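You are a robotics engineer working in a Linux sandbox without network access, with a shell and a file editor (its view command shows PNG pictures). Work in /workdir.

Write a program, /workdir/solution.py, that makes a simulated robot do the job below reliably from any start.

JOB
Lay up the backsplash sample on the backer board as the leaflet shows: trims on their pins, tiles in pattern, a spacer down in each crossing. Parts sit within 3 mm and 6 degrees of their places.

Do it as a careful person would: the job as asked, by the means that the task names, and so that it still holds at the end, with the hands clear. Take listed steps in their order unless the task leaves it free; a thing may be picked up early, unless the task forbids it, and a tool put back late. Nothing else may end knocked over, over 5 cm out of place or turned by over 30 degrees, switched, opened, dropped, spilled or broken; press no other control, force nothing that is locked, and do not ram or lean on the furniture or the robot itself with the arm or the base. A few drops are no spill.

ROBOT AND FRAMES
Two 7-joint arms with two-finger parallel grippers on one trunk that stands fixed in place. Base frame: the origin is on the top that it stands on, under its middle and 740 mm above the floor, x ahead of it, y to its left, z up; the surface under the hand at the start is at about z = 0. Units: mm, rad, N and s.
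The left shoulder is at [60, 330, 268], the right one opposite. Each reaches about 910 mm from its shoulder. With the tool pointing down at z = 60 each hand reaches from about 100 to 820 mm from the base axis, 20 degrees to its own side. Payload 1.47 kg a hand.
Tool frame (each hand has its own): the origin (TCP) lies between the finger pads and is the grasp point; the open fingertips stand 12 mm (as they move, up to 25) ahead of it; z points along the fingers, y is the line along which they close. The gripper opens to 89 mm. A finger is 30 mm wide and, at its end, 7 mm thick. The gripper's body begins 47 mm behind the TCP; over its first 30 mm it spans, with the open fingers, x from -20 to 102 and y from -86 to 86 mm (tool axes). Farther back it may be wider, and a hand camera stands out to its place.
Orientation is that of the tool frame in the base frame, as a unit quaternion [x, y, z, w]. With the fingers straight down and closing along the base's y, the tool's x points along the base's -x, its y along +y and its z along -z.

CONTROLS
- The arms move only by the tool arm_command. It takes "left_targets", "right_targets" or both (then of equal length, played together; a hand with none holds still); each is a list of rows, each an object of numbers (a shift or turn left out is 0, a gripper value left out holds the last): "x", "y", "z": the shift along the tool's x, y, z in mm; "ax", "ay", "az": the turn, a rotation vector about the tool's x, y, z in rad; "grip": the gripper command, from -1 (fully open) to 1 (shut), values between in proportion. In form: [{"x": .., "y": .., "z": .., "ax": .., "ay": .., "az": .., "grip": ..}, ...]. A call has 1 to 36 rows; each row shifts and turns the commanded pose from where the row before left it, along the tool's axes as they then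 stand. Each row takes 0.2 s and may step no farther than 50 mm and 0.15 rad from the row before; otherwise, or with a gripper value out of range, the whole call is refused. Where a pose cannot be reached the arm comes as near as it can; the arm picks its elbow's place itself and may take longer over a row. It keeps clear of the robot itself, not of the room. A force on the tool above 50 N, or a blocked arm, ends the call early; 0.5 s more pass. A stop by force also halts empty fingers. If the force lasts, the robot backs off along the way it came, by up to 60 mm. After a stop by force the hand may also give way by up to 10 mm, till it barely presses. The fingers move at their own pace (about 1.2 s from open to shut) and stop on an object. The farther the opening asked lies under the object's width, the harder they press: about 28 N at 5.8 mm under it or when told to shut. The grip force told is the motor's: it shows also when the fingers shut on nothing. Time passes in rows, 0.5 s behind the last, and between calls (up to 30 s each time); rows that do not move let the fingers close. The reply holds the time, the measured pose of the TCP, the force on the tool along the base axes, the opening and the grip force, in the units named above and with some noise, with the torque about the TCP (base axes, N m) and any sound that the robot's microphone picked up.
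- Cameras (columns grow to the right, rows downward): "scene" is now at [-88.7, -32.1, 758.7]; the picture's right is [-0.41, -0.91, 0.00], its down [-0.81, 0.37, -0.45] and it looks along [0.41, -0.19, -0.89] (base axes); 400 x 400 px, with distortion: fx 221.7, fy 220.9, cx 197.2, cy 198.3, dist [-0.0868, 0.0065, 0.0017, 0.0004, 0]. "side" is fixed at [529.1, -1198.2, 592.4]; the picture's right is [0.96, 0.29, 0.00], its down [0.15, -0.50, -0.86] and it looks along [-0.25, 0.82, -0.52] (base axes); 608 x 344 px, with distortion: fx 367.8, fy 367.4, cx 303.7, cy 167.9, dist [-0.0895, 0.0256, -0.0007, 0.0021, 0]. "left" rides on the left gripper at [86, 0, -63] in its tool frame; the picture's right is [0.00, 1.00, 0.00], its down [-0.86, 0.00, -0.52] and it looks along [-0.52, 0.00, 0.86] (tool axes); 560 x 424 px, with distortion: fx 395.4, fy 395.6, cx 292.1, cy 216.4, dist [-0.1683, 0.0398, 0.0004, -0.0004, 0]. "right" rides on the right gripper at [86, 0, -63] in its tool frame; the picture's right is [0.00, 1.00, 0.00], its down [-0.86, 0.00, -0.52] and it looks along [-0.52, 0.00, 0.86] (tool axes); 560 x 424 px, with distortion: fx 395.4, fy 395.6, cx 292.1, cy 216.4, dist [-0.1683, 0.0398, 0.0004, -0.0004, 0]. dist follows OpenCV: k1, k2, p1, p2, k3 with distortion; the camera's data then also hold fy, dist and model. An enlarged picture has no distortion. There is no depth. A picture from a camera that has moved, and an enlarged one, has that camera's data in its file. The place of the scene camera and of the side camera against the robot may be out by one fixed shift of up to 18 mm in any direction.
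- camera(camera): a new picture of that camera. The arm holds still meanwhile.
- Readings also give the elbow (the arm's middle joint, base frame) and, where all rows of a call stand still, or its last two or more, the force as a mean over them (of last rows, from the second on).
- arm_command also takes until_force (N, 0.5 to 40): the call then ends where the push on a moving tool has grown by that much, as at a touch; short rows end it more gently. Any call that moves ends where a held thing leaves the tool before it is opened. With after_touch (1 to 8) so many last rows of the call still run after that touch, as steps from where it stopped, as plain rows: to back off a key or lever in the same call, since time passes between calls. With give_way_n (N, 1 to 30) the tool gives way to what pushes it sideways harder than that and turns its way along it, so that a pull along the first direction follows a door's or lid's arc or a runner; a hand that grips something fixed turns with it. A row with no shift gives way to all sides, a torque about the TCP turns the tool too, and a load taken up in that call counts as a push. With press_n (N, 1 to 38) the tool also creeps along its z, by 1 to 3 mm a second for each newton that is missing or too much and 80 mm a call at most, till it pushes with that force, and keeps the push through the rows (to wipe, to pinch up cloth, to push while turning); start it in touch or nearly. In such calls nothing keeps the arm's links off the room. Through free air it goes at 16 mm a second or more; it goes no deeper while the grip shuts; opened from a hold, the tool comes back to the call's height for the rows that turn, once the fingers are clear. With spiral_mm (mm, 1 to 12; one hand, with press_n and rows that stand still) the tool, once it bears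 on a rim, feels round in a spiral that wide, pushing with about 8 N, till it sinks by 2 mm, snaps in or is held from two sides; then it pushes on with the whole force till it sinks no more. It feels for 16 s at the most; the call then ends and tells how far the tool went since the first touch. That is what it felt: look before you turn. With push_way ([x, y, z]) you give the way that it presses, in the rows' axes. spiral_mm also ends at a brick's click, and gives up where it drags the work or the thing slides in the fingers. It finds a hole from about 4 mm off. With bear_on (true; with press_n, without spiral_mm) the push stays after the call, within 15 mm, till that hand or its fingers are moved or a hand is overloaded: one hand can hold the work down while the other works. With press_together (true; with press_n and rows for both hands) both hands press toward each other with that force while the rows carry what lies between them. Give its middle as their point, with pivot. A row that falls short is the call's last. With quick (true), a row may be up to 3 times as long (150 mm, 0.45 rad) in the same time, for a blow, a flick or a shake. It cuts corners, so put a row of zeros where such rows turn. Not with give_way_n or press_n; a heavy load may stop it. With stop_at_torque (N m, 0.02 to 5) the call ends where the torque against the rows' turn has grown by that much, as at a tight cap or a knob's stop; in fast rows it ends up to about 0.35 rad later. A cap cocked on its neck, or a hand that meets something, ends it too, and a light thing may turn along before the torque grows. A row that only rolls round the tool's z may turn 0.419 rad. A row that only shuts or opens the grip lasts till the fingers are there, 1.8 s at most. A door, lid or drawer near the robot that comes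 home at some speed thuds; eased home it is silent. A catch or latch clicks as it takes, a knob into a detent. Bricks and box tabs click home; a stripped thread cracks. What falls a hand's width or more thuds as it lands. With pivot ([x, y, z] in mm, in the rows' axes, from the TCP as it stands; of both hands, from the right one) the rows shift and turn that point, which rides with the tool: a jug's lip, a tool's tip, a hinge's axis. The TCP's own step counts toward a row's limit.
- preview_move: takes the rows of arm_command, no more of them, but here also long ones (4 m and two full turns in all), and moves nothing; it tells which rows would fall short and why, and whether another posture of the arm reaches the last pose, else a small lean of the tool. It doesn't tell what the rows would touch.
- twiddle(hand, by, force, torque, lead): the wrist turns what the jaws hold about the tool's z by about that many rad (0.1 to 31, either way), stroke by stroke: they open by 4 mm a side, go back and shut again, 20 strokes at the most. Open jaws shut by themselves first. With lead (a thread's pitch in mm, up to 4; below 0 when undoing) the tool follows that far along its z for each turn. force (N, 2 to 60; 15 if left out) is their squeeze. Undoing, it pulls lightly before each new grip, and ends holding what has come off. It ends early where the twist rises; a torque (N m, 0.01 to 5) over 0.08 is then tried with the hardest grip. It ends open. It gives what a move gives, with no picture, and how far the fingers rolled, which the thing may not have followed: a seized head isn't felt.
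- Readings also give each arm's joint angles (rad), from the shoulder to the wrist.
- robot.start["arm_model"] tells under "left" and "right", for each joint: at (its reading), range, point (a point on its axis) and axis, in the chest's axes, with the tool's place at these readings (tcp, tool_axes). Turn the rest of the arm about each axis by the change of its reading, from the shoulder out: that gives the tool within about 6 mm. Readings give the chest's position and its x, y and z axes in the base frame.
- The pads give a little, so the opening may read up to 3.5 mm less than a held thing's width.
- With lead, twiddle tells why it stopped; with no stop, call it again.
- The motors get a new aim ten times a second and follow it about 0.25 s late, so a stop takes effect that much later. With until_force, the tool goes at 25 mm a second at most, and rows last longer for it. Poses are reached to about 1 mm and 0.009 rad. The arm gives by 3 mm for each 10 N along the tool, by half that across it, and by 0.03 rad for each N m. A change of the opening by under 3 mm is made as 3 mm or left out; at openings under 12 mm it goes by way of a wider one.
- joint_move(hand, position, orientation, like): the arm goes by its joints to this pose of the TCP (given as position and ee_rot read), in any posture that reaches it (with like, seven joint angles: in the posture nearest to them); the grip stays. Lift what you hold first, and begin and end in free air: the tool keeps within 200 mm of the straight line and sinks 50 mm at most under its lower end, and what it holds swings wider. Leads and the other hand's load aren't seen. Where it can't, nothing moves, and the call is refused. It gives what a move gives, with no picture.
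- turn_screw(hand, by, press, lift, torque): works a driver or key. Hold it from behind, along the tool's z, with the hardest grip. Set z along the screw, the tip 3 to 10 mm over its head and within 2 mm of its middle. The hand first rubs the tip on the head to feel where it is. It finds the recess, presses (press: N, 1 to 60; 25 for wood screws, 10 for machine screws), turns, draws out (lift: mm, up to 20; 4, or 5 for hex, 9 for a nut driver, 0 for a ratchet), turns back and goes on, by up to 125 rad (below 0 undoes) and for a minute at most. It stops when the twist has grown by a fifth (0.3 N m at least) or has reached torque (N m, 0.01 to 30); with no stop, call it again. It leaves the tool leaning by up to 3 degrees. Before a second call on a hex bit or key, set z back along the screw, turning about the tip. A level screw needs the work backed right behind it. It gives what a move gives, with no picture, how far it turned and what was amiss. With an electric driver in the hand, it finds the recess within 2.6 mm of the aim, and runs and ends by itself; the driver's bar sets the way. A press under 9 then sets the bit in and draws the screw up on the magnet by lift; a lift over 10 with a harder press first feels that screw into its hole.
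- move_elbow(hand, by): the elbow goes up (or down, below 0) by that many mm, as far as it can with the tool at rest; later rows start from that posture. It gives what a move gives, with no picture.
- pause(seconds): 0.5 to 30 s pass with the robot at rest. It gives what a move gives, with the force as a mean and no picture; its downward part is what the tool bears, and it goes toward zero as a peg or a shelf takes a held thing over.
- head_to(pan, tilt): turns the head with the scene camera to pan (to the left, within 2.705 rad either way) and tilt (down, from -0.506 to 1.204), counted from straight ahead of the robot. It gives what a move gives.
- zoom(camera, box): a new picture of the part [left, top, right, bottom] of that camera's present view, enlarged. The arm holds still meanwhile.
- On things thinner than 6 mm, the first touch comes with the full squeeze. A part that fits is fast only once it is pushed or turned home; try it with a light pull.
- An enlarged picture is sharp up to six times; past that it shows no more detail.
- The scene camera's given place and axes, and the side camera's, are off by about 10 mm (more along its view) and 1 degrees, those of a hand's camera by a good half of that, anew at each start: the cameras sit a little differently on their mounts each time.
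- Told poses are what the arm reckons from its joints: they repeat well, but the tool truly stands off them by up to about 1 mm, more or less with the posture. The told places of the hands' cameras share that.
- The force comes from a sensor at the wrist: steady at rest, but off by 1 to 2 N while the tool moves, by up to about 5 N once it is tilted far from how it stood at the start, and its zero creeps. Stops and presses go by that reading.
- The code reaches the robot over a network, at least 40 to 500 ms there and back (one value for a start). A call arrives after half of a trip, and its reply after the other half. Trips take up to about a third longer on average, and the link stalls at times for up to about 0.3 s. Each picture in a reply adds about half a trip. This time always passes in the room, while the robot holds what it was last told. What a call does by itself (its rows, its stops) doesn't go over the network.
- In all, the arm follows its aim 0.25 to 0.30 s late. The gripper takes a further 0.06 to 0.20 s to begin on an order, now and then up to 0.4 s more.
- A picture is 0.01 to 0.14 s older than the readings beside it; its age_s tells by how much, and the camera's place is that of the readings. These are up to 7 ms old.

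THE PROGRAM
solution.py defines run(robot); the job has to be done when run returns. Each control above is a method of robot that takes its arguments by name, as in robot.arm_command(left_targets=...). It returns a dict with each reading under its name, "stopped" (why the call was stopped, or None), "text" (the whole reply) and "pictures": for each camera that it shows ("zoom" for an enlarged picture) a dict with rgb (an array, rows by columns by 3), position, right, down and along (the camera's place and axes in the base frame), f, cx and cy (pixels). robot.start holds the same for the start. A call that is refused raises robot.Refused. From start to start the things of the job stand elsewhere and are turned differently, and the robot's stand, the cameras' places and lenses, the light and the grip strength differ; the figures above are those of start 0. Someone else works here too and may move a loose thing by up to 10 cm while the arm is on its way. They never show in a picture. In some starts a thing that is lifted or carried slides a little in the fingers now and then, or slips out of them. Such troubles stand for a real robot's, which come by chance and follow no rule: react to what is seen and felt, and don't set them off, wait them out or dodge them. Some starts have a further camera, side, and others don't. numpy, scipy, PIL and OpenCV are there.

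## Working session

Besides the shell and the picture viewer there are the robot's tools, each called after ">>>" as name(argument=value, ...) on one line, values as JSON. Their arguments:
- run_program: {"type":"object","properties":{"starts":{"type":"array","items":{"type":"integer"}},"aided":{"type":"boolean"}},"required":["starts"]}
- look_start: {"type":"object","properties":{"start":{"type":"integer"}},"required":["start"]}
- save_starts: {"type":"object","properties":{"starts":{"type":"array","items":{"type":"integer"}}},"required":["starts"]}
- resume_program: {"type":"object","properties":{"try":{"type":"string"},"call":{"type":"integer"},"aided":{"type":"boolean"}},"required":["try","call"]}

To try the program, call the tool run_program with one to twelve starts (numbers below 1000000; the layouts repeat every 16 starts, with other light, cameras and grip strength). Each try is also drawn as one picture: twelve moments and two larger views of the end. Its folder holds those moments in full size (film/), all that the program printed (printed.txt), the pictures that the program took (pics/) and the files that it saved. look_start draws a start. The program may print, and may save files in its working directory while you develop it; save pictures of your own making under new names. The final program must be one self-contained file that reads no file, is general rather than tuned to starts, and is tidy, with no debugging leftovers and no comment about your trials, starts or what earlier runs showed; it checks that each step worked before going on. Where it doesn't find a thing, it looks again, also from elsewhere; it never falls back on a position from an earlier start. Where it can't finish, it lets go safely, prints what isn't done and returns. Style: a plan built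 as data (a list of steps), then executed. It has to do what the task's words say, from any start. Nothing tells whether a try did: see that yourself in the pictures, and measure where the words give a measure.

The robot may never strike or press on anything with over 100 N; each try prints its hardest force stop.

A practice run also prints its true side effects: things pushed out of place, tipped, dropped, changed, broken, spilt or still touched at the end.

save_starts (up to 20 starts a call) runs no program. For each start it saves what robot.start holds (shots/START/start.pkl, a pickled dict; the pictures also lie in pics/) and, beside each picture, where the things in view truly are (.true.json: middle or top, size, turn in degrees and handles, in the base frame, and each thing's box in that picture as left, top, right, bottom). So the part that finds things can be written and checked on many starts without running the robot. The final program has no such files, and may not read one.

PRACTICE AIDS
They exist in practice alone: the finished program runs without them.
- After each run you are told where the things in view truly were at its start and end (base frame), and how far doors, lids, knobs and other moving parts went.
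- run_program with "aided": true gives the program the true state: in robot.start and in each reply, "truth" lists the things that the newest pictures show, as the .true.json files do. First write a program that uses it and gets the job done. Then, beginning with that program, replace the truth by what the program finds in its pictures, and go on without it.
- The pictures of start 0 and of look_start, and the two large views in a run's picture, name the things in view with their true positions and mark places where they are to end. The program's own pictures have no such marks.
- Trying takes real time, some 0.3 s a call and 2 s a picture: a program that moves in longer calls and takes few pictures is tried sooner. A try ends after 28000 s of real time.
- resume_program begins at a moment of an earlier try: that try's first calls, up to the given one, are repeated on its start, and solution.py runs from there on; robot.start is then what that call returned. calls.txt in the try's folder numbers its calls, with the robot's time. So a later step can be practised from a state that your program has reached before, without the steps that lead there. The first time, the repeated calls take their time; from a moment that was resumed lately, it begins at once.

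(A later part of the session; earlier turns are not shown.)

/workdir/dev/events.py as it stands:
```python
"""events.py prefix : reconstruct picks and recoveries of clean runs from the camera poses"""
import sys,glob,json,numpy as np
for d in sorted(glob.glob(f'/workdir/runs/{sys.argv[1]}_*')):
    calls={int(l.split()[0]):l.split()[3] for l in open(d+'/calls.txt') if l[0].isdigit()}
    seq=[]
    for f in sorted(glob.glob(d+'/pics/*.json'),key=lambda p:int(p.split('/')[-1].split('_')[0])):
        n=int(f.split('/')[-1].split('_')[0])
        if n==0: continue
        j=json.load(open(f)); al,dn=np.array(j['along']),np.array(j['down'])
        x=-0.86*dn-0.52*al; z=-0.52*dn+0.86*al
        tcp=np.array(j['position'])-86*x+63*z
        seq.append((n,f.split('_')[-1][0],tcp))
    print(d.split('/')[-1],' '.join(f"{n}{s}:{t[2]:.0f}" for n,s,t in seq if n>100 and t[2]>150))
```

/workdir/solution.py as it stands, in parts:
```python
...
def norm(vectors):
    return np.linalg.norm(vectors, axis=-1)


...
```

>>> run_program(starts=[704,705,706,707,708,709,710,711,712,713,714,715])

```text
start 704: the program ran to its end; ended at 1042 s after 786 calls; force stops 0; side effects: none; picture: runs/047_start704/film.png
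truly, at the start (base frame, mm): backer board middle [301.0, -274.0, 11.0], turned -91.0 degrees; edge trim middle [466.0, -729.0, 6.0], turned 75.0 degrees; edge trim middle [390.0, -641.0, 6.0], turned -98.0 degrees; wall tile middle [197.0, -677.0, 5.0], turned 45.0 degrees; wall tile middle [565.0, 188.0, 5.0], turned 39.0 degrees; wall tile middle [299.0, 120.0, 5.0], turned -84.0 degrees; wall tile middle [505.0, 5.0, 5.0], turned -139.0 degrees; wall tile middle [297.0, -14.0, 5.0], turned -99.0 degrees; wall tile middle [383.0, 140.0, 5.0], turned -82.0 degrees; liner tile middle [409.0, -542.0, 5.0], turned -86.0 degrees; liner tile middle [59.0, -472.0, 5.0], turned 44.0 degrees; liner tile middle [299.0, -547.0, 5.0], turned 150.0 degrees; wall tile middle [152.0, 182.0, 5.0], turned 108.0 degrees; wall tile middle [386.0, -1.0, 5.0], turned -106.0 degrees; wall tile middle [116.0, -33.0, 5.0], turned 180.0 degrees; cross spacer middle [115.0, -120.0, 14.0], turned 1.0 degrees
truly, at the end (base frame, mm): backer board middle [301.0, -274.0, 11.0], turned -91.0 degrees; edge trim middle [301.0, -444.0, 19.0], turned 89.0 degrees; edge trim middle [308.0, -105.0, 19.0], turned -91.0 degrees; wall tile middle [228.0, -382.0, 17.0], turned 89.0 degrees; wall tile middle [379.0, -276.0, 17.0], turned 89.0 degrees; wall tile middle [286.0, -275.0, 17.0], turned -91.0 degrees; wall tile middle [283.0, -383.0, 17.0], turned -91.0 degrees; wall tile middle [234.0, -165.0, 17.0], turned -91.0 degrees; wall tile middle [288.0, -166.0, 17.0], turned -91.0 degrees; liner tile middle [334.0, -167.0, 17.0], turned -92.0 degrees; liner tile middle [331.0, -274.0, 17.0], turned 89.0 degrees; liner tile middle [329.0, -384.0, 17.0], turned -91.0 degrees; wall tile middle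 [375.0, -384.0, 17.0], turned -91.0 degrees; wall tile middle [231.0, -273.0, 17.0], turned -92.0 degrees; wall tile middle [380.0, -168.0, 17.0], turned 90.0 degrees; cross spacer middle [256.0, -328.0, 27.0], turned 88.0 degrees
The sample is laid up.

start 705: the program ran to its end; ended at 983 s after 712 calls; force stops 0; side effects: none; picture: runs/047_start705/film.png
truly, at the start (base frame, mm): backer board middle [312.0, -190.0, 11.0], turned -90.0 degrees; edge trim middle [309.0, -580.0, 6.0], turned -84.0 degrees; edge trim middle [320.0, -622.0, 6.0], turned -90.0 degrees; wall tile middle [70.0, -163.0, 5.0], turned -163.0 degrees; wall tile middle [506.0, 255.0, 5.0], turned 63.0 degrees; wall tile middle [165.0, 197.0, 5.0], turned 170.0 degrees; wall tile middle [539.0, 67.0, 5.0], turned 173.0 degrees; wall tile middle [179.0, 289.0, 5.0], turned -168.0 degrees; wall tile middle [327.0, 265.0, 5.0], turned -60.0 degrees; liner tile middle [424.0, -492.0, 5.0], turned 106.0 degrees; liner tile middle [358.0, -672.0, 5.0], turned -10.0 degrees; liner tile middle [235.0, -478.0, 5.0], turned 109.0 degrees; wall tile middle [152.0, 95.0, 5.0], turned 171.0 degrees; wall tile middle [290.0, 68.0, 5.0], turned -109.0 degrees; wall tile middle [144.0, -56.0, 5.0], turned -92.0 degrees; cross spacer middle [472.0, -61.0, 14.0], turned -164.0 degrees
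truly, at the end (base frame, mm): backer board middle [312.0, -190.0, 11.0], turned -90.0 degrees; edge trim middle [315.0, -20.0, 19.0], turned -90.0 degrees; edge trim middle [315.0, -360.0, 19.0], turned -90.0 degrees; wall tile middle [242.0, -299.0, 17.0], turned -90.0 degrees; wall tile middle [389.0, -190.0, 17.0], turned 90.0 degrees; wall tile middle [389.0, -83.0, 17.0], turned 90.0 degrees; wall tile middle [296.0, -299.0, 17.0], turned 90.0 degrees; wall tile middle [389.0, -299.0, 17.0], turned -90.0 degrees; wall tile middle [296.0, -82.0, 17.0], turned -90.0 degrees; liner tile middle [343.0, -82.0, 17.0], turned 90.0 degrees; liner tile middle [343.0, -299.0, 17.0], turned -90.0 degrees; liner tile middle [343.0, -191.0, 17.0], turned 90.0 degrees; wall tile middle [297.0, -191.0, 17.0], turned 90.0 degrees; wall tile middle [242.0, -190.0, 17.0], turned -90.0 degrees; wall tile middle [242.0, -82.0, 17.0], turned -90.0 degrees; cross spacer middle [269.0, -245.0, 27.0], turned -179.0 degrees
The sample is laid up.

start 706: the program ran to its end; ended at 1258 s after 763 calls; force stops 0; side effects: none; picture: runs/047_start706/film.png
truly, at the start (base frame, mm): backer board middle [307.0, -209.0, 11.0], turned -91.0 degrees; edge trim middle [340.0, -569.0, 6.0], turned -89.0 degrees; edge trim middle [269.0, -608.0, 6.0], turned 90.0 degrees; wall tile middle [245.0, -479.0, 5.0], turned -120.0 degrees; wall tile middle [448.0, 200.0, 5.0], turned -88.0 degrees; wall tile middle [298.0, 203.0, 5.0], turned -100.0 degrees; wall tile middle [563.0, 295.0, 5.0], turned 73.0 degrees; wall tile middle [279.0, 91.0, 5.0], turned 7.0 degrees; wall tile middle [375.0, 217.0, 5.0], turned -88.0 degrees; liner tile middle [462.0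, -505.0, 5.0], turned 18.0 degrees; liner tile middle [355.0, -472.0, 5.0], turned -96.0 degrees; liner tile middle [107.0, -457.0, 5.0], turned -94.0 degrees; wall tile middle [191.0, 261.0, 5.0], turned -68.0 degrees; wall tile middle [412.0, 68.0, 5.0], turned -64.0 degrees; wall tile middle [140.0, -22.0, 5.0], turned 89.0 degrees; cross spacer middle [472.0, -41.0, 14.0], turned -98.0 degrees
truly, at the end (base frame, mm): backer board middle [307.0, -209.0, 11.0], turned -91.0 degrees; edge trim middle [307.0, -378.0, 19.0], turned -91.0 degrees; edge trim middle [313.0, -39.0, 19.0], turned 89.0 degrees; wall tile middle [236.0, -316.0, 17.0], turned -91.0 degrees; wall tile middle [289.0, -317.0, 17.0], turned -90.0 degrees; wall tile middle [291.0, -208.0, 17.0], turned -91.0 degrees; wall tile middle [384.0, -210.0, 17.0], turned 89.0 degrees; wall tile middle [386.0, -102.0, 17.0], turned 89.0 degrees; wall tile middle [293.0, -100.0, 17.0], turned -91.0 degrees; liner tile middle [336.0, -319.0, 17.0], turned 89.0 degrees; liner tile middle [340.0, -101.0, 17.0], turned -91.0 degrees; liner tile middle [338.0, -209.0, 17.0], turned -91.0 degrees; wall tile middle [382.0, -318.0, 17.0], turned -91.0 degrees; wall tile middle [238.0, -208.0, 17.0], turned -91.0 degrees; wall tile middle [239.0, -99.0, 17.0], turned 89.0 degrees; cross spacer middle [320.0, -155.0, 27.0], turned -90.0 degrees
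The sample is laid up.

start 707: the program ran to its end; ended at 1023 s after 728 calls; force stops 0; side effects: none; picture: runs/047_start707/film.png
truly, at the start (base frame, mm): backer board middle [312.0, -190.0, 11.0], turned -90.0 degrees; edge trim middle [357.0, -568.0, 6.0], turned 91.0 degrees; edge trim middle [316.0, -632.0, 6.0], turned 105.0 degrees; wall tile middle [162.0, -476.0, 5.0], turned 72.0 degrees; wall tile middle [508.0, 257.0, 5.0], turned 50.0 degrees; wall tile middle [351.0, 247.0, 5.0], turned -105.0 degrees; wall tile middle [211.0, 267.0, 5.0], turned -155.0 degrees; wall tile middle [291.0, 84.0, 5.0], turned -83.0 degrees; wall tile middle [600.0, 100.0, 5.0], turned 28.0 degrees; liner tile middle [388.0, -481.0, 5.0], turned -65.0 degrees; liner tile middle [515.0, -506.0, 5.0], turned 5.0 degrees; liner tile middle [280.0, -448.0, 5.0], turned -73.0 degrees; wall tile middle [117.0, 151.0, 5.0], turned -15.0 degrees; wall tile middle [390.0, 115.0, 5.0], turned -66.0 degrees; wall tile middle [130.0, 0.0, 5.0], turned 97.0 degrees; cross spacer middle [466.0, -81.0, 14.0], turned 149.0 degrees
truly, at the end (base frame, mm): backer board middle [312.0, -190.0, 11.0], turned -90.0 degrees; edge trim middle [315.0, -21.0, 19.0], turned 90.0 degrees; edge trim middle [316.0, -360.0, 19.0], turned 90.0 degrees; wall tile middle [389.0, -298.0, 17.0], turned 90.0 degrees; wall tile middle [296.0, -300.0, 17.0], turned 90.0 degrees; wall tile middle [297.0, -191.0, 17.0], turned -90.0 degrees; wall tile middle [389.0, -190.0, 17.0], turned -89.0 degrees; wall tile middle [242.0, -82.0, 17.0], turned -90.0 degrees; wall tile middle [296.0, -82.0, 17.0], turned -90.0 degrees; liner tile middle [342.0, -82.0, 17.0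], turned -90.0 degrees; liner tile middle [343.0, -191.0, 17.0], turned 90.0 degrees; liner tile middle [343.0, -299.0, 17.0], turned -90.0 degrees; wall tile middle [388.0, -82.0, 17.0], turned -90.0 degrees; wall tile middle [242.0, -190.0, 17.0], turned -90.0 degrees; wall tile middle [242.0, -298.0, 17.0], turned -90.0 degrees; cross spacer middle [269.0, -244.0, 27.0], turned 179.0 degrees
The sample is laid up.

start 708: the program ran to its end; ended at 1164 s after 704 calls; force stops 0; side effects: none; picture: runs/047_start708/film.png
truly, at the start (base frame, mm): backer board middle [312.0, -290.0, 11.0], turned -90.0 degrees; edge trim middle [223.0, -714.0, 6.0], turned -93.0 degrees; edge trim middle [261.0, -773.0, 6.0], turned 100.0 degrees; wall tile middle [154.0, -538.0, 5.0], turned -19.0 degrees; wall tile middle [112.0, -5.0, 5.0], turned -66.0 degrees; wall tile middle [300.0, 180.0, 5.0], turned 83.0 degrees; wall tile middle [452.0, -27.0, 5.0], turned -99.0 degrees; wall tile middle [241.0, -19.0, 5.0], turned -110.0 degrees; wall tile middle [460.0, 181.0, 5.0], turned -143.0 degrees; liner tile middle [478.0, -621.0, 5.0], turned -68.0 degrees; liner tile middle [356.0, -581.0, 5.0], turned -89.0 degrees; liner tile middle [255.0, -585.0, 5.0], turned -101.0 degrees; wall tile middle [168.0, 135.0, 5.0], turned 55.0 degrees; wall tile middle [335.0, -2.0, 5.0], turned -91.0 degrees; wall tile middle [97.0, -158.0, 5.0], turned -39.0 degrees; cross spacer middle [537.0, 6.0, 14.0], turned 108.0 degrees
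truly, at the end (base frame, mm): backer board middle [312.0, -290.0, 11.0], turned -90.0 degrees; edge trim middle [316.0, -120.0, 19.0], turned -90.0 degrees; edge trim middle [315.0, -459.0, 19.0], turned 90.0 degrees; wall tile middle [242.0, -399.0, 17.0], turned -90.0 degrees; wall tile middle [297.0, -399.0, 17.0], turned -90.0 degrees; wall tile middle [296.0, -290.0, 17.0], turned 90.0 degrees; wall tile middle [296.0, -182.0, 17.0], turned -90.0 degrees; wall tile middle [243.0, -182.0, 17.0], turned -90.0 degrees; wall tile middle [389.0, -291.0, 17.0], turned -90.0 degrees; liner tile middle [343.0, -290.0, 17.0], turned -90.0 degrees; liner tile middle [343.0, -182.0, 17.0], turned -90.0 degrees; liner tile middle [342.0, -398.0, 17.0], turned -90.0 degrees; wall tile middle [389.0, -183.0, 17.0], turned 90.0 degrees; wall tile middle [242.0, -290.0, 17.0], turned -90.0 degrees; wall tile middle [389.0, -398.0, 17.0], turned -90.0 degrees; cross spacer middle [362.0, -237.0, 27.0], turned 91.0 degrees
The sample is laid up.

start 709: the simulator could not run this start; take another

start 710: the program ran to its end; ended at 1080 s after 690 calls; force stops 0; side effects: none; picture: runs/047_start710/film.png
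truly, at the start (base frame, mm): backer board middle [316.0, -182.0, 11.0], turned -90.0 degrees; edge trim middle [374.0, -676.0, 6.0], turned 101.0 degrees; edge trim middle [358.0, -608.0, 6.0], turned -88.0 degrees; wall tile middle [180.0, -545.0, 5.0], turned 13.0 degrees; wall tile middle [445.0, 204.0, 5.0], turned -90.0 degrees; wall tile middle [296.0, 239.0, 5.0], turned -87.0 degrees; wall tile middle [225.0, 107.0, 5.0], turned -87.0 degrees; wall tile middle [108.0, -79.0, 5.0], turned 79.0 degrees; wall tile middle [377.0, 196.0, 5.0], turned -92.0 degrees; liner tile middle [463.0, -499.0, 5.0], turned 143.0 degrees; liner tile middle [371.0, -462.0, 5.0], turned -94.0 degrees; liner tile middle [297.0, -488.0, 5.0], turned -109.0 degrees; wall tile middle [308.0, 72.0, 5.0], turned -93.0 degrees; wall tile middle [489.0, 98.0, 5.0], turned 166.0 degrees; wall tile middle [13.0, 134.0, 5.0], turned -78.0 degrees; cross spacer middle [508.0, 231.0, 14.0], turned 172.0 degrees
truly, at the end (base frame, mm): backer board middle [316.0, -182.0, 11.0], turned -90.0 degrees; edge trim middle [318.0, -351.0, 19.0], turned 90.0 degrees; edge trim middle [320.0, -12.0, 19.0], turned -90.0 degrees; wall tile middle [393.0, -74.0, 17.0], turned 90.0 degrees; wall tile middle [300.0, -290.0, 17.0], turned -91.0 degrees; wall tile middle [300.0, -182.0, 17.0], turned -90.0 degrees; wall tile middle [246.0, -181.0, 17.0], turned -91.0 degrees; wall tile middle [245.0, -289.0, 17.0], turned 89.0 degrees; wall tile middle [301.0, -73.0, 17.0], turned -91.0 degrees; liner tile middle [346.0, -182.0, 17.0], turned 89.0 degrees; liner tile middle [347.0, -74.0, 17.0], turned -90.0 degrees; liner tile middle [345.0, -290.0, 17.0], turned -90.0 degrees; wall tile middle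 [246.0, -73.0, 17.0], turned -90.0 degrees; wall tile middle [393.0, -183.0, 17.0], turned 89.0 degrees; wall tile middle [392.0, -291.0, 17.0], turned 89.0 degrees; cross spacer middle [367.0, -128.0, 27.0], turned -180.0 degrees
The sample is laid up.

start 711: the program ran to its end; ended at 903 s after 693 calls; force stops 0; side effects: none; picture: runs/047_start711/film.png
truly, at the start (base frame, mm): backer board middle [280.0, -385.0, 11.0], turned -88.0 degrees; edge trim middle [190.0, -825.0, 6.0], turned 113.0 degrees; edge trim middle [8.0, -577.0, 6.0], turned 150.0 degrees; wall tile middle [258.0, -707.0, 5.0], turned 177.0 degrees; wall tile middle [465.0, 52.0, 5.0], turned 92.0 degrees; wall tile middle [290.0, 24.0, 5.0], turned -80.0 degrees; wall tile middle [453.0, -160.0, 5.0], turned -94.0 degrees; wall tile middle [579.0, -68.0, 5.0], turned -164.0 degrees; wall tile middle [366.0, 20.0, 5.0], turned -93.0 degrees; liner tile middle [442.0, -572.0, 5.0], turned -91.0 degrees; liner tile middle [486.0, -787.0, 5.0], turned 3.0 degrees; liner tile middle [399.0, -863.0, 5.0], turned -163.0 degrees; wall tile middle [129.0, 62.0, 5.0], turned 10.0 degrees; wall tile middle [333.0, -115.0, 5.0], turned -92.0 degrees; wall tile middle [62.0, -173.0, 5.0], turned 176.0 degrees; cross spacer middle [444.0, -309.0, 14.0], turned 142.0 degrees
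truly, at the end (base frame, mm): backer board middle [280.0, -385.0, 11.0], turned -88.0 degrees; edge trim middle [277.0, -216.0, 19.0], turned 92.0 degrees; edge trim middle [288.0, -555.0, 19.0], turned 92.0 degrees; wall tile middle [214.0, -496.0, 17.0], turned 92.0 degrees; wall tile middle [357.0, -384.0, 17.0], turned 92.0 degrees; wall tile middle [206.0, -279.0, 17.0], turned -89.0 degrees; wall tile middle [261.0, -277.0, 17.0], turned -88.0 degrees; wall tile middle [264.0, -386.0, 17.0], turned -88.0 degrees; wall tile middle [268.0, -495.0, 17.0], turned -88.0 degrees; liner tile middle [307.0, -276.0, 17.0], turned -88.0 degrees; liner tile middle [314.0, -493.0, 17.0], turned 92.0 degrees; liner tile middle [311.0, -384.0, 17.0], turned -88.0 degrees; wall tile middle [353.0, -275.0, 17.0], turned -88.0 degrees; wall tile middle [210.0, -387.0, 17.0], turned -88.0 degrees; wall tile middle [361.0, -491.0, 17.0], turned 92.0 degrees; cross spacer middle [239.0, -441.0, 27.0], turned -177.0 degrees
The sample is laid up.

start 712: the program ran to its end; ended at 921 s after 720 calls; force stops 0; side effects: none; picture: runs/047_start712/film.png
truly, at the start (base frame, mm): backer board middle [310.0, -278.0, 11.0], turned -92.0 degrees; edge trim middle [223.0, -760.0, 6.0], turned -92.0 degrees; edge trim middle [216.0, -675.0, 6.0], turned -99.0 degrees; wall tile middle [217.0, -550.0, 5.0], turned -93.0 degrees; wall tile middle [555.0, 171.0, 5.0], turned 12.0 degrees; wall tile middle [263.0, 98.0, 5.0], turned -79.0 degrees; wall tile middle [600.0, 57.0, 5.0], turned -137.0 degrees; wall tile middle [10.0, -135.0, 5.0], turned -120.0 degrees; wall tile middle [366.0, 183.0, 5.0], turned 93.0 degrees; liner tile middle [499.0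, -628.0, 5.0], turned -101.0 degrees; liner tile middle [400.0, -591.0, 5.0], turned -10.0 degrees; liner tile middle [29.0, -471.0, 5.0], turned 74.0 degrees; wall tile middle [77.0, 135.0, 5.0], turned -58.0 degrees; wall tile middle [416.0, 6.0, 5.0], turned -83.0 degrees; wall tile middle [302.0, -34.0, 5.0], turned 2.0 degrees; cross spacer middle [503.0, 8.0, 14.0], turned 81.0 degrees
truly, at the end (base frame, mm): backer board middle [310.0, -278.0, 11.0], turned -92.0 degrees; edge trim middle [308.0, -447.0, 19.0], turned -92.0 degrees; edge trim middle [319.0, -109.0, 19.0], turned -92.0 degrees; wall tile middle [237.0, -384.0, 17.0], turned -92.0 degrees; wall tile middle [387.0, -281.0, 17.0], turned 88.0 degrees; wall tile middle [390.0, -172.0, 17.0], turned -92.0 degrees; wall tile middle [292.0, -385.0, 17.0], turned -92.0 degrees; wall tile middle [384.0, -389.0, 17.0], turned -92.0 degrees; wall tile middle [298.0, -169.0, 17.0], turned 88.0 degrees; liner tile middle [344.0, -171.0, 17.0], turned -92.0 degrees; liner tile middle [337.0, -387.0, 17.0], turned 88.0 degrees; liner tile middle [340.0, -279.0, 17.0], turned 88.0 degrees; wall tile middle [295.0, -278.0, 17.0], turned -92.0 degrees; wall tile middle [240.0, -275.0, 17.0], turned -92.0 degrees; wall tile middle [244.0, -167.0, 17.0], turned 88.0 degrees; cross spacer middle [323.0, -225.0, 27.0], turned 90.0 degrees
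The sample is laid up.

start 713: the program ran to its end; ended at 975 s after 686 calls; force stops 0; side effects: none; picture: runs/047_start713/film.png
truly, at the start (base frame, mm): backer board middle [312.0, -290.0, 11.0], turned -90.0 degrees; edge trim middle [235.0, -704.0, 6.0], turned -89.0 degrees; edge trim middle [267.0, -771.0, 6.0], turned 107.0 degrees; wall tile middle [215.0, -567.0, 5.0], turned -77.0 degrees; wall tile middle [568.0, 155.0, 5.0], turned 24.0 degrees; wall tile middle [135.0, -11.0, 5.0], turned -98.0 degrees; wall tile middle [450.0, 0.0, 5.0], turned -98.0 degrees; wall tile middle [440.0, 129.0, 5.0], turned 120.0 degrees; wall tile middle [586.0, 29.0, 5.0], turned -55.0 degrees; liner tile middle [445.0, -586.0, 5.0], turned -80.0 degrees; liner tile middle [336.0, -597.0, 5.0], turned 147.0 degrees; liner tile middle [12.0, -495.0, 5.0], turned -84.0 degrees; wall tile middle [168.0, 118.0, 5.0], turned 177.0 degrees; wall tile middle [303.0, 41.0, 5.0], turned -80.0 degrees; wall tile middle [215.0, -35.0, 5.0], turned -86.0 degrees; cross spacer middle [472.0, -171.0, 14.0], turned -131.0 degrees
truly, at the end (base frame, mm): backer board middle [312.0, -290.0, 11.0], turned -90.0 degrees; edge trim middle [316.0, -121.0, 19.0], turned -90.0 degrees; edge trim middle [314.0, -459.0, 19.0], turned 90.0 degrees; wall tile middle [243.0, -181.0, 17.0], turned -90.0 degrees; wall tile middle [389.0, -290.0, 17.0], turned 90.0 degrees; wall tile middle [242.0, -398.0, 17.0], turned -90.0 degrees; wall tile middle [296.0, -182.0, 17.0], turned -90.0 degrees; wall tile middle [388.0, -182.0, 17.0], turned 90.0 degrees; wall tile middle [296.0, -398.0, 17.0], turned -90.0 degrees; liner tile middle [342.0, -183.0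, 17.0], turned -91.0 degrees; liner tile middle [342.0, -399.0, 17.0], turned -90.0 degrees; liner tile middle [342.0, -291.0, 17.0], turned -90.0 degrees; wall tile middle [389.0, -399.0, 17.0], turned 91.0 degrees; wall tile middle [242.0, -290.0, 17.0], turned -90.0 degrees; wall tile middle [296.0, -290.0, 17.0], turned -90.0 degrees; cross spacer middle [323.0, -237.0, 27.0], turned -90.0 degrees
The sample is laid up.

start 714: the program ran to its end; ended at 1248 s after 800 calls; force stops 0; side effects: none; picture: runs/047_start714/film.png
truly, at the start (base frame, mm): backer board middle [317.0, 118.0, 11.0], turned -95.0 degrees; edge trim middle [432.0, -388.0, 6.0], turned -77.0 degrees; edge trim middle [221.0, -343.0, 6.0], turned 89.0 degrees; wall tile middle [128.0, -54.0, 5.0], turned -90.0 degrees; wall tile middle [482.0, 552.0, 5.0], turned -93.0 degrees; wall tile middle [27.0, 456.0, 5.0], turned 164.0 degrees; wall tile middle [455.0, 383.0, 5.0], turned -92.0 degrees; wall tile middle [213.0, 392.0, 5.0], turned -108.0 degrees; wall tile middle [405.0, 529.0, 5.0], turned -87.0 degrees; liner tile middle [468.0, -170.0, 5.0], turned 93.0 degrees; liner tile middle [173.0, -212.0, 5.0], turned -39.0 degrees; liner tile middle [312.0, -160.0, 5.0], turned -90.0 degrees; wall tile middle [215.0, 554.0, 5.0], turned 179.0 degrees; wall tile middle [334.0, 392.0, 5.0], turned -75.0 degrees; wall tile middle [82.0, 184.0, 5.0], turned 131.0 degrees; cross spacer middle [599.0, 384.0, 14.0], turned 24.0 degrees
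truly, at the end (base frame, mm): backer board middle [317.0, 118.0, 11.0], turned -95.0 degrees; edge trim middle [335.0, 286.0, 19.0], turned -95.0 degrees; edge trim middle [306.0, -51.0, 19.0], turned 85.0 degrees; wall tile middle [238.0, 17.0, 17.0], turned -95.0 degrees; wall tile middle [394.0, 112.0, 17.0], turned -96.0 degrees; wall tile middle [385.0, 4.0, 17.0], turned 85.0 degrees; wall tile middle [312.0, 228.0, 17.0], turned -96.0 degrees; wall tile middle [403.0, 220.0, 17.0], turned -95.0 degrees; wall tile middle [291.0, 12.0, 17.0], turned -95.0 degrees; liner tile middle [338.0, 7.0, 17.0], turned 85.0 degrees; liner tile middle [347.0, 117.0, 17.0], turned -95.0 degrees; liner tile middle [357.0, 224.0, 17.0], turned -95.0 degrees; wall tile middle [301.0, 120.0, 17.0], turned -95.0 degrees; wall tile middle [248.0, 124.0, 17.0], turned -95.0 degrees; wall tile middle [257.0, 232.0, 17.0], turned 85.0 degrees; cross spacer middle [371.0, 169.0, 27.0], turned -5.0 degrees
The sample is laid up.

start 715: the program ran to its end; ended at 1184 s after 729 calls; force stops 0; side effects: none; picture: runs/047_start715/film.png
truly, at the start (base frame, mm): backer board middle [301.0, -298.0, 11.0], turned -88.0 degrees; edge trim middle [298.0, -692.0, 6.0], turned -91.0 degrees; edge trim middle [287.0, -760.0, 6.0], turned 111.0 degrees; wall tile middle [145.0, -611.0, 5.0], turned 169.0 degrees; wall tile middle [447.0, 163.0, 5.0], turned -91.0 degrees; wall tile middle [296.0, 133.0, 5.0], turned -100.0 degrees; wall tile middle [455.0, -4.0, 5.0], turned -80.0 degrees; wall tile middle [611.0, 40.0, 5.0], turned 86.0 degrees; wall tile middle [377.0, 104.0, 5.0], turned -87.0 degrees; liner tile middle [342.0, -585.0, 5.0], turned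 -115.0 degrees; liner tile middle [502.0, -643.0, 5.0], turned -87.0 degrees; liner tile middle [125.0, -479.0, 5.0], turned -102.0 degrees; wall tile middle [88.0, 110.0, 5.0], turned -128.0 degrees; wall tile middle [376.0, -19.0, 5.0], turned -89.0 degrees; wall tile middle [101.0, -140.0, 5.0], turned -77.0 degrees; cross spacer middle [537.0, -9.0, 14.0], turned -97.0 degrees
truly, at the end (base frame, mm): backer board middle [301.0, -298.0, 11.0], turned -87.0 degrees; edge trim middle [297.0, -128.0, 19.0], turned -88.0 degrees; edge trim middle [312.0, -467.0, 19.0], turned 93.0 degrees; wall tile middle [237.0, -409.0, 17.0], turned 92.0 degrees; wall tile middle [378.0, -294.0, 17.0], turned -87.0 degrees; wall tile middle [286.0, -298.0, 17.0], turned -88.0 degrees; wall tile middle [281.0, -190.0, 17.0], turned -87.0 degrees; wall tile middle [373.0, -186.0, 17.0], turned 93.0 degrees; wall tile middle [290.0, -407.0, 17.0], turned -87.0 degrees; liner tile middle [327.0, -188.0, 17.0], turned -88.0 degrees; liner tile middle [337.0, -404.0, 17.0], turned -87.0 degrees; liner tile middle [331.0, -296.0, 17.0], turned -88.0 degrees; wall tile middle [383.0, -403.0, 17.0], turned -88.0 degrees; wall tile middle [232.0, -301.0, 17.0], turned -88.0 degrees; wall tile middle [227.0, -193.0, 17.0], turned -87.0 degrees; cross spacer middle [354.0, -350.0, 27.0], turned -86.0 degrees
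The sample is laid up.
```

```bash
cd /workdir && cmp solution.py /tmp/final_047.py && echo "solution.py unchanged" ; ls -d runs/047_*; ls runs/047_start709 2>/dev/null; cat > /tmp/truth047.py <<'E'
import numpy as np
# start: board (x,y,deg), trims, tiles, spacer (x,y,z,deg), copied from the run's true end state
D={
704:((301,-274,-91),[(301,-444,19,89),(308,-105,19,-91)],[(228,-382,17,89),(379,-276,17,89),(286,-275,17,-91),(283,-383,17,-91),(234,-165,17,-91),(288,-166,17,-91),(334,-167,17,-92),(331,-274,17,89),(329,-384,17,-91),(375,-384,17,-91),(231,-273,17,-92),(380,-168,17,90)],(256,-328,27,88)),
705:((312,-190,-90),[(315,-20,19,-90),(315,-360,19,-90)],[(242,-299,17,-90),(389,-190,17,90),(389,-83,17,90),(296,-299,17,90),(389,-299,17,-90),(296,-82,17,-90),(343,-82,17,90),(343,-299,17,-90),(343,-191,17,90),(297,-191,17,90),(242,-190,17,-90),(242,-82,17,-90)],(269,-245,27,-179)),
706:((307,-209,-91),[(307,-378,19,-91),(313,-39,19,89)],[(236,-316,17,-91),(289,-317,17,-90),(291,-208,17,-91),(384,-210,17,89),(386,-102,17,89),(293,-100,17,-91),(336,-319,17,89),(340,-101,17,-91),(338,-209,17,-91),(382,-318,17,-91),(238,-208,17,-91),(239,-99,17,89)],(320,-155,27,-90)),
707:((312,-190,-90),[(315,-21,19,90),(316,-360,19,90)],[(389,-298,17,90),(296,-300,17,90),(297,-191,17,-90),(389,-190,17,-89),(242,-82,17,-90),(296,-82,17,-90),(342,-82,17,-90),(343,-191,17,90),(343,-299,17,-90),(388,-82,17,-90),(242,-190,17,-90),(242,-298,17,-90)],(269,-244,27,179)),
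708:((312,-290,-90),[(316,-120,19,-90),(315,-459,19,90)],[(242,-399,17,-90),(297,-399,17,-90),(296,-290,17,90),(296,-182,17,-90),(243,-182,17,-90),(389,-291,17,-90),(343,-290,17,-90),(343,-182,17,-90),(342,-398,17,-90),(389,-183,17,90),(242,-290,17,-90),(389,-398,17,-90)],(362,-237,27,91)),
710:((316,-182,-90),[(318,-351,19,90),(320,-12,19,-90)],[(393,-74,17,90),(300,-290,17,-91),(300,-182,17,-90),(246,-181,17,-91),(245,-289,17,89),(301,-73,17,-91),(346,-182,17,89),(347,-74,17,-90),(345,-290,17,-90),(246,-73,17,-90),(393,-183,17,89),(392,-291,17,89)],(367,-128,27,-180)),
711:((280,-385,-88),[(277,-216,19,92),(288,-555,19,92)],[(214,-496,17,92),(357,-384,17,92),(206,-279,17,-89),(261,-277,17,-88),(264,-386,17,-88),(268,-495,17,-88),(307,-276,17,-88),(314,-493,17,92),(311,-384,17,-88),(353,-275,17,-88),(210,-387,17,-88),(361,-491,17,92)],(239,-441,27,-177)),
712:((310,-278,-92),[(308,-447,19,-92),(319,-109,19,-92)],[(237,-384,17,-92),(387,-281,17,88),(390,-172,17,-92),(292,-385,17,-92),(384,-389,17,-92),(298,-169,17,88),(344,-171,17,-92),(337,-387,17,88),(340,-279,17,88),(295,-278,17,-92),(240,-275,17,-92),(244,-167,17,88)],(323,-225,27,90)),
713:((312,-290,-90),[(316,-121,19,-90),(314,-459,19,90)],[(243,-181,17,-90),(389,-290,17,90),(242,-398,17,-90),(296,-182,17,-90),(388,-182,17,90),(296,-398,17,-90),(342,-183,17,-91),(342,-399,17,-90),(342,-291,17,-90),(389,-399,17,91),(242,-290,17,-90),(296,-290,17,-90)],(323,-237,27,-90)),
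714:((317,118,-95),[(335,286,19,-95),(306,-51,19,85)],[(238,17,17,-95),(394,112,17,-96),(385,4,17,85),(312,228,17,-96),(403,220,17,-95),(291,12,17,-95),(338,7,17,85),(347,117,17,-95),(357,224,17,-95),(301,120,17,-95),(248,124,17,-95),(257,232,17,85)],(371,169,27,-5)),
715:((301,-298,-87.5),[(297,-128,19,-88),(312,-467,19,93)],[(237,-409,17,92),(378,-294,17,-87),(286,-298,17,-88),(281,-190,17,-87),(373,-186,17,93),(290,-407,17,-87),(327,-188,17,-88),(337,-404,17,-87),(331,-296,17,-88),(383,-403,17,-88),(232,-301,17,-88),(227,-193,17,-87)],(354,-350,27,-86)),
}
def report(D):
  for n,(b,tr,ti,sp) in D.items():
    a=np.radians(b[2]); R=np.array([[np.cos(a),np.sin(a)],[-np.sin(a),np.cos(a)]])
    def off(ps,goals,sym):
        uv=(np.array(ps)[:,:2]-b[:2])@R.T; d=np.linalg.norm(uv[:,None]-np.array(goals)[None],axis=2)
        assert len(set(d.argmin(1)))==len(ps)
        return d.min(1).max(), np.abs((np.array(ps)[:,3]-b[2]+sym/2)%sym-sym/2).max()
    print(n,'trims %.1f mm %.0f deg'%off(tr,[(-169,3),(169,3)],180),'| tiles %.1f mm %.0f deg'%off(ti,[(u,v) for u in(-108,0,108) for v in(-70,-16,30,76)],180),'| spacer %.1f mm %.0f deg'%off([sp],[(u,v) for u in(-54,54) for v in(-43,11,49)],90),'| z',{p[2] for p in tr},{p[2] for p in ti},sp[2])
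if __name__=='__main__': report(D)
E
python3 /tmp/truth047.py; export OMP_NUM_THREADS=1; python3 dev/events.py 047; cat dev/ends.py; python3 dev/ends.py 047 3
```

```text
solution.py unchanged
runs/047_start704
runs/047_start705
runs/047_start706
runs/047_start707
runs/047_start708
runs/047_start710
runs/047_start711
runs/047_start712
runs/047_start713
runs/047_start714
runs/047_start715
704 trims 1.1 mm 0 deg | tiles 2.1 mm 1 deg | spacer 1.3 mm 1 deg | z {19} {17} 27
705 trims 1.0 mm 0 deg | tiles 1.4 mm 0 deg | spacer 1.0 mm 1 deg | z {19} {17} 27
706 trims 1.1 mm 0 deg | tiles 1.7 mm 1 deg | spacer 1.1 mm 1 deg | z {19} {17} 27
707 trims 1.4 mm 0 deg | tiles 2.0 mm 1 deg | spacer 0.0 mm 1 deg | z {19} {17} 27
708 trims 1.4 mm 0 deg | tiles 1.4 mm 0 deg | spacer 1.4 mm 1 deg | z {19} {17} 27
710 trims 1.4 mm 0 deg | tiles 1.4 mm 1 deg | spacer 2.0 mm 0 deg | z {19} {17} 27
711 trims 1.5 mm 0 deg | tiles 2.0 mm 1 deg | spacer 0.5 mm 1 deg | z {19} {17} 27
712 trims 0.9 mm 0 deg | tiles 1.9 mm 0 deg | spacer 0.6 mm 2 deg | z {19} {17} 27
713 trims 1.0 mm 0 deg | tiles 1.4 mm 1 deg | spacer 1.0 mm 0 deg | z {19} {17} 27
714 trims 0.8 mm 0 deg | tiles 1.8 mm 1 deg | spacer 1.6 mm 0 deg | z {19} {17} 27
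715 trims 1.1 mm 0 deg | tiles 1.4 mm 0 deg | spacer 1.7 mm 2 deg | z {19} {17} 27
047_start704 218l:200 220l:170 222l:170 227l:170 237r:171 538r:201 541r:170 543r:170 635r:170 637r:170 640r:170 811r:171 813r:171 815r:171 836r:171 838r:171 840r:170
047_start705 619l:170 621l:170 760r:171 762r:171 764r:171
047_start706 116r:170 152r:171 154r:170 648l:170 650l:171 652l:171 654l:171 795l:170 797l:170 799l:170 801l:170
047_start707 615l:168 617l:167 778r:171 780r:171 782r:170
047_start708 609r:170 611r:170 729r:200 731r:170 734r:170 757r:170 759r:169
047_start710 605r:170 607r:171 609r:170 733r:171 735r:170 737r:170
047_start711 170r:202 173r:171 175r:170 597r:170 599r:171 601r:171 603r:170 739r:171 741r:171 743r:171
047_start712 346r:169 348r:169 350r:169 538r:169 540r:169 542r:169 637r:169 639r:169 769r:168 771r:169
047_start713 133r:171 135r:171 137r:171 266l:200 269l:170 271l:170 605r:170 607r:171 609r:170 734r:170 736r:170 738r:170
047_start714 520l:200 524l:170 526l:170 528l:170 665l:171 667l:170 669l:171 842r:171 844r:171 846r:172 848r:171
047_start715 202r:198 204r:168 657r:167 659r:167 782r:167 784r:167
"""ends.py prefix : contact sheet of the last pictures of each run"""
import sys,glob,cv2,numpy as np
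k=int(sys.argv[2]) if len(sys.argv)>2 else 1
ims=[]
for d in sorted(glob.glob(f'/workdir/runs/{sys.argv[1]}_*')):
    f=sorted(glob.glob(d+'/pics/*.png'),key=lambda p:int(p.split('/')[-1].split('_')[0]))[-k]
    im=cv2.resize(cv2.imread(f),(480,364)); cv2.putText(im,d.split('start')[1],(5,22),0,0.8,(0,255,255),2); ims.append(im)
while len(ims)%4: ims.append(ims[0]*0)
cv2.imwrite('/tmp/v.png',np.vstack([np.hstack(ims[i:i+4]) for i in range(0,len(ims),4)]))
```

View /tmp/v.png

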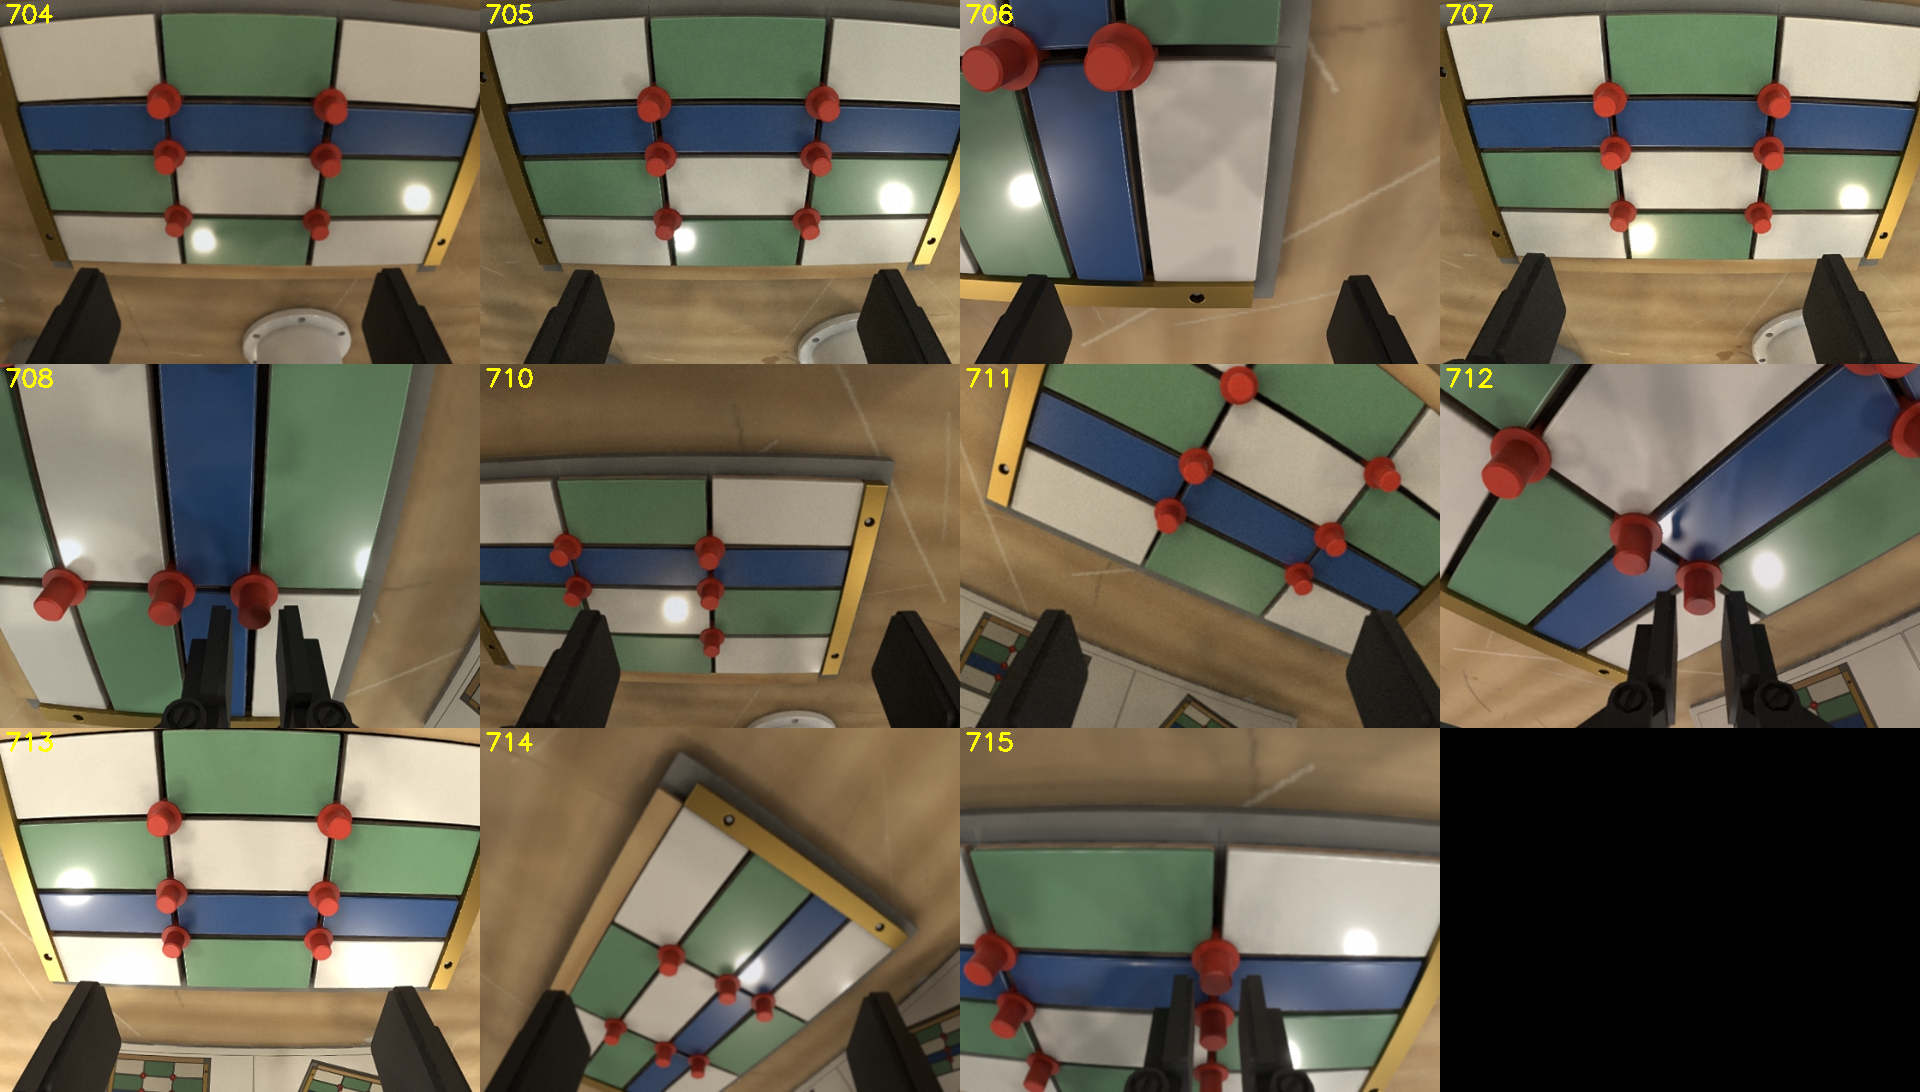

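```bash
cd /workdir && export OMP_NUM_THREADS=1 && python3 - <<'E'
import glob,cv2,numpy as np,json
ims=[]
for s,ns in ((706,(795,797,799)),(708,(757,759)),(710,(735,737)),(711,(741,)),(712,(769,771)),(715,(782,784))):
    for n in ns:
        f=glob.glob(f'runs/047_start{s}/pics/{n}_*.png')[0]
        im=cv2.resize(cv2.imread(f),(480,364)); cv2.putText(im,f'{s} {n}',(5,22),0,0.8,(0,255,255),2); ims.append(im)
cv2.imwrite('/tmp/v.png',np.vstack([np.hstack(ims[i:i+4]) for i in range(0,len(ims),4)]))
E
cp /tmp/v.png /tmp/v1.png; cat dev/before.py; grep -o '"backer board"[^}]*' shots/11/pics/*scene*.true.json | head -2; python3 dev/before.py 047 704:218 704:538 708:729 711:170 713:266 714:520 715:202
```

```text
"""before.py prefix start:n[:k] ... : the k pictures up to picture n of each run, one row each"""
import sys,glob,cv2,numpy as np
rows=[]
for a in sys.argv[2:]:
    s,n,*k=a.split(':'); k=int(k[0]) if k else 5
    fs=sorted(glob.glob(f'/workdir/runs/{sys.argv[1]}_start{s}/pics/*.png'),key=lambda p:int(p.split('/')[-1].split('_')[0]))
    fs=[f for f in fs if int(f.split('/')[-1].split('_')[0])<=int(n)][-k:]
    ims=[]
    for f in fs:
        im=cv2.resize(cv2.imread(f),(384,290)); cv2.putText(im,s+' '+f.split('/')[-1][:-4],(5,20),0,0.6,(0,255,255),2); ims.append(im)
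    rows.append(np.hstack(ims))
cv2.imwrite('/tmp/v.png',np.vstack(rows))
"backer board", "centre": [301.0, -298.0, 11.0], "size": [370.0, 230.0, 22.0], "yaw": -88.0, "tilt": 0, "foot_top_z": [0.0, 22.0], "box": [161, 136, 256, 212]
```

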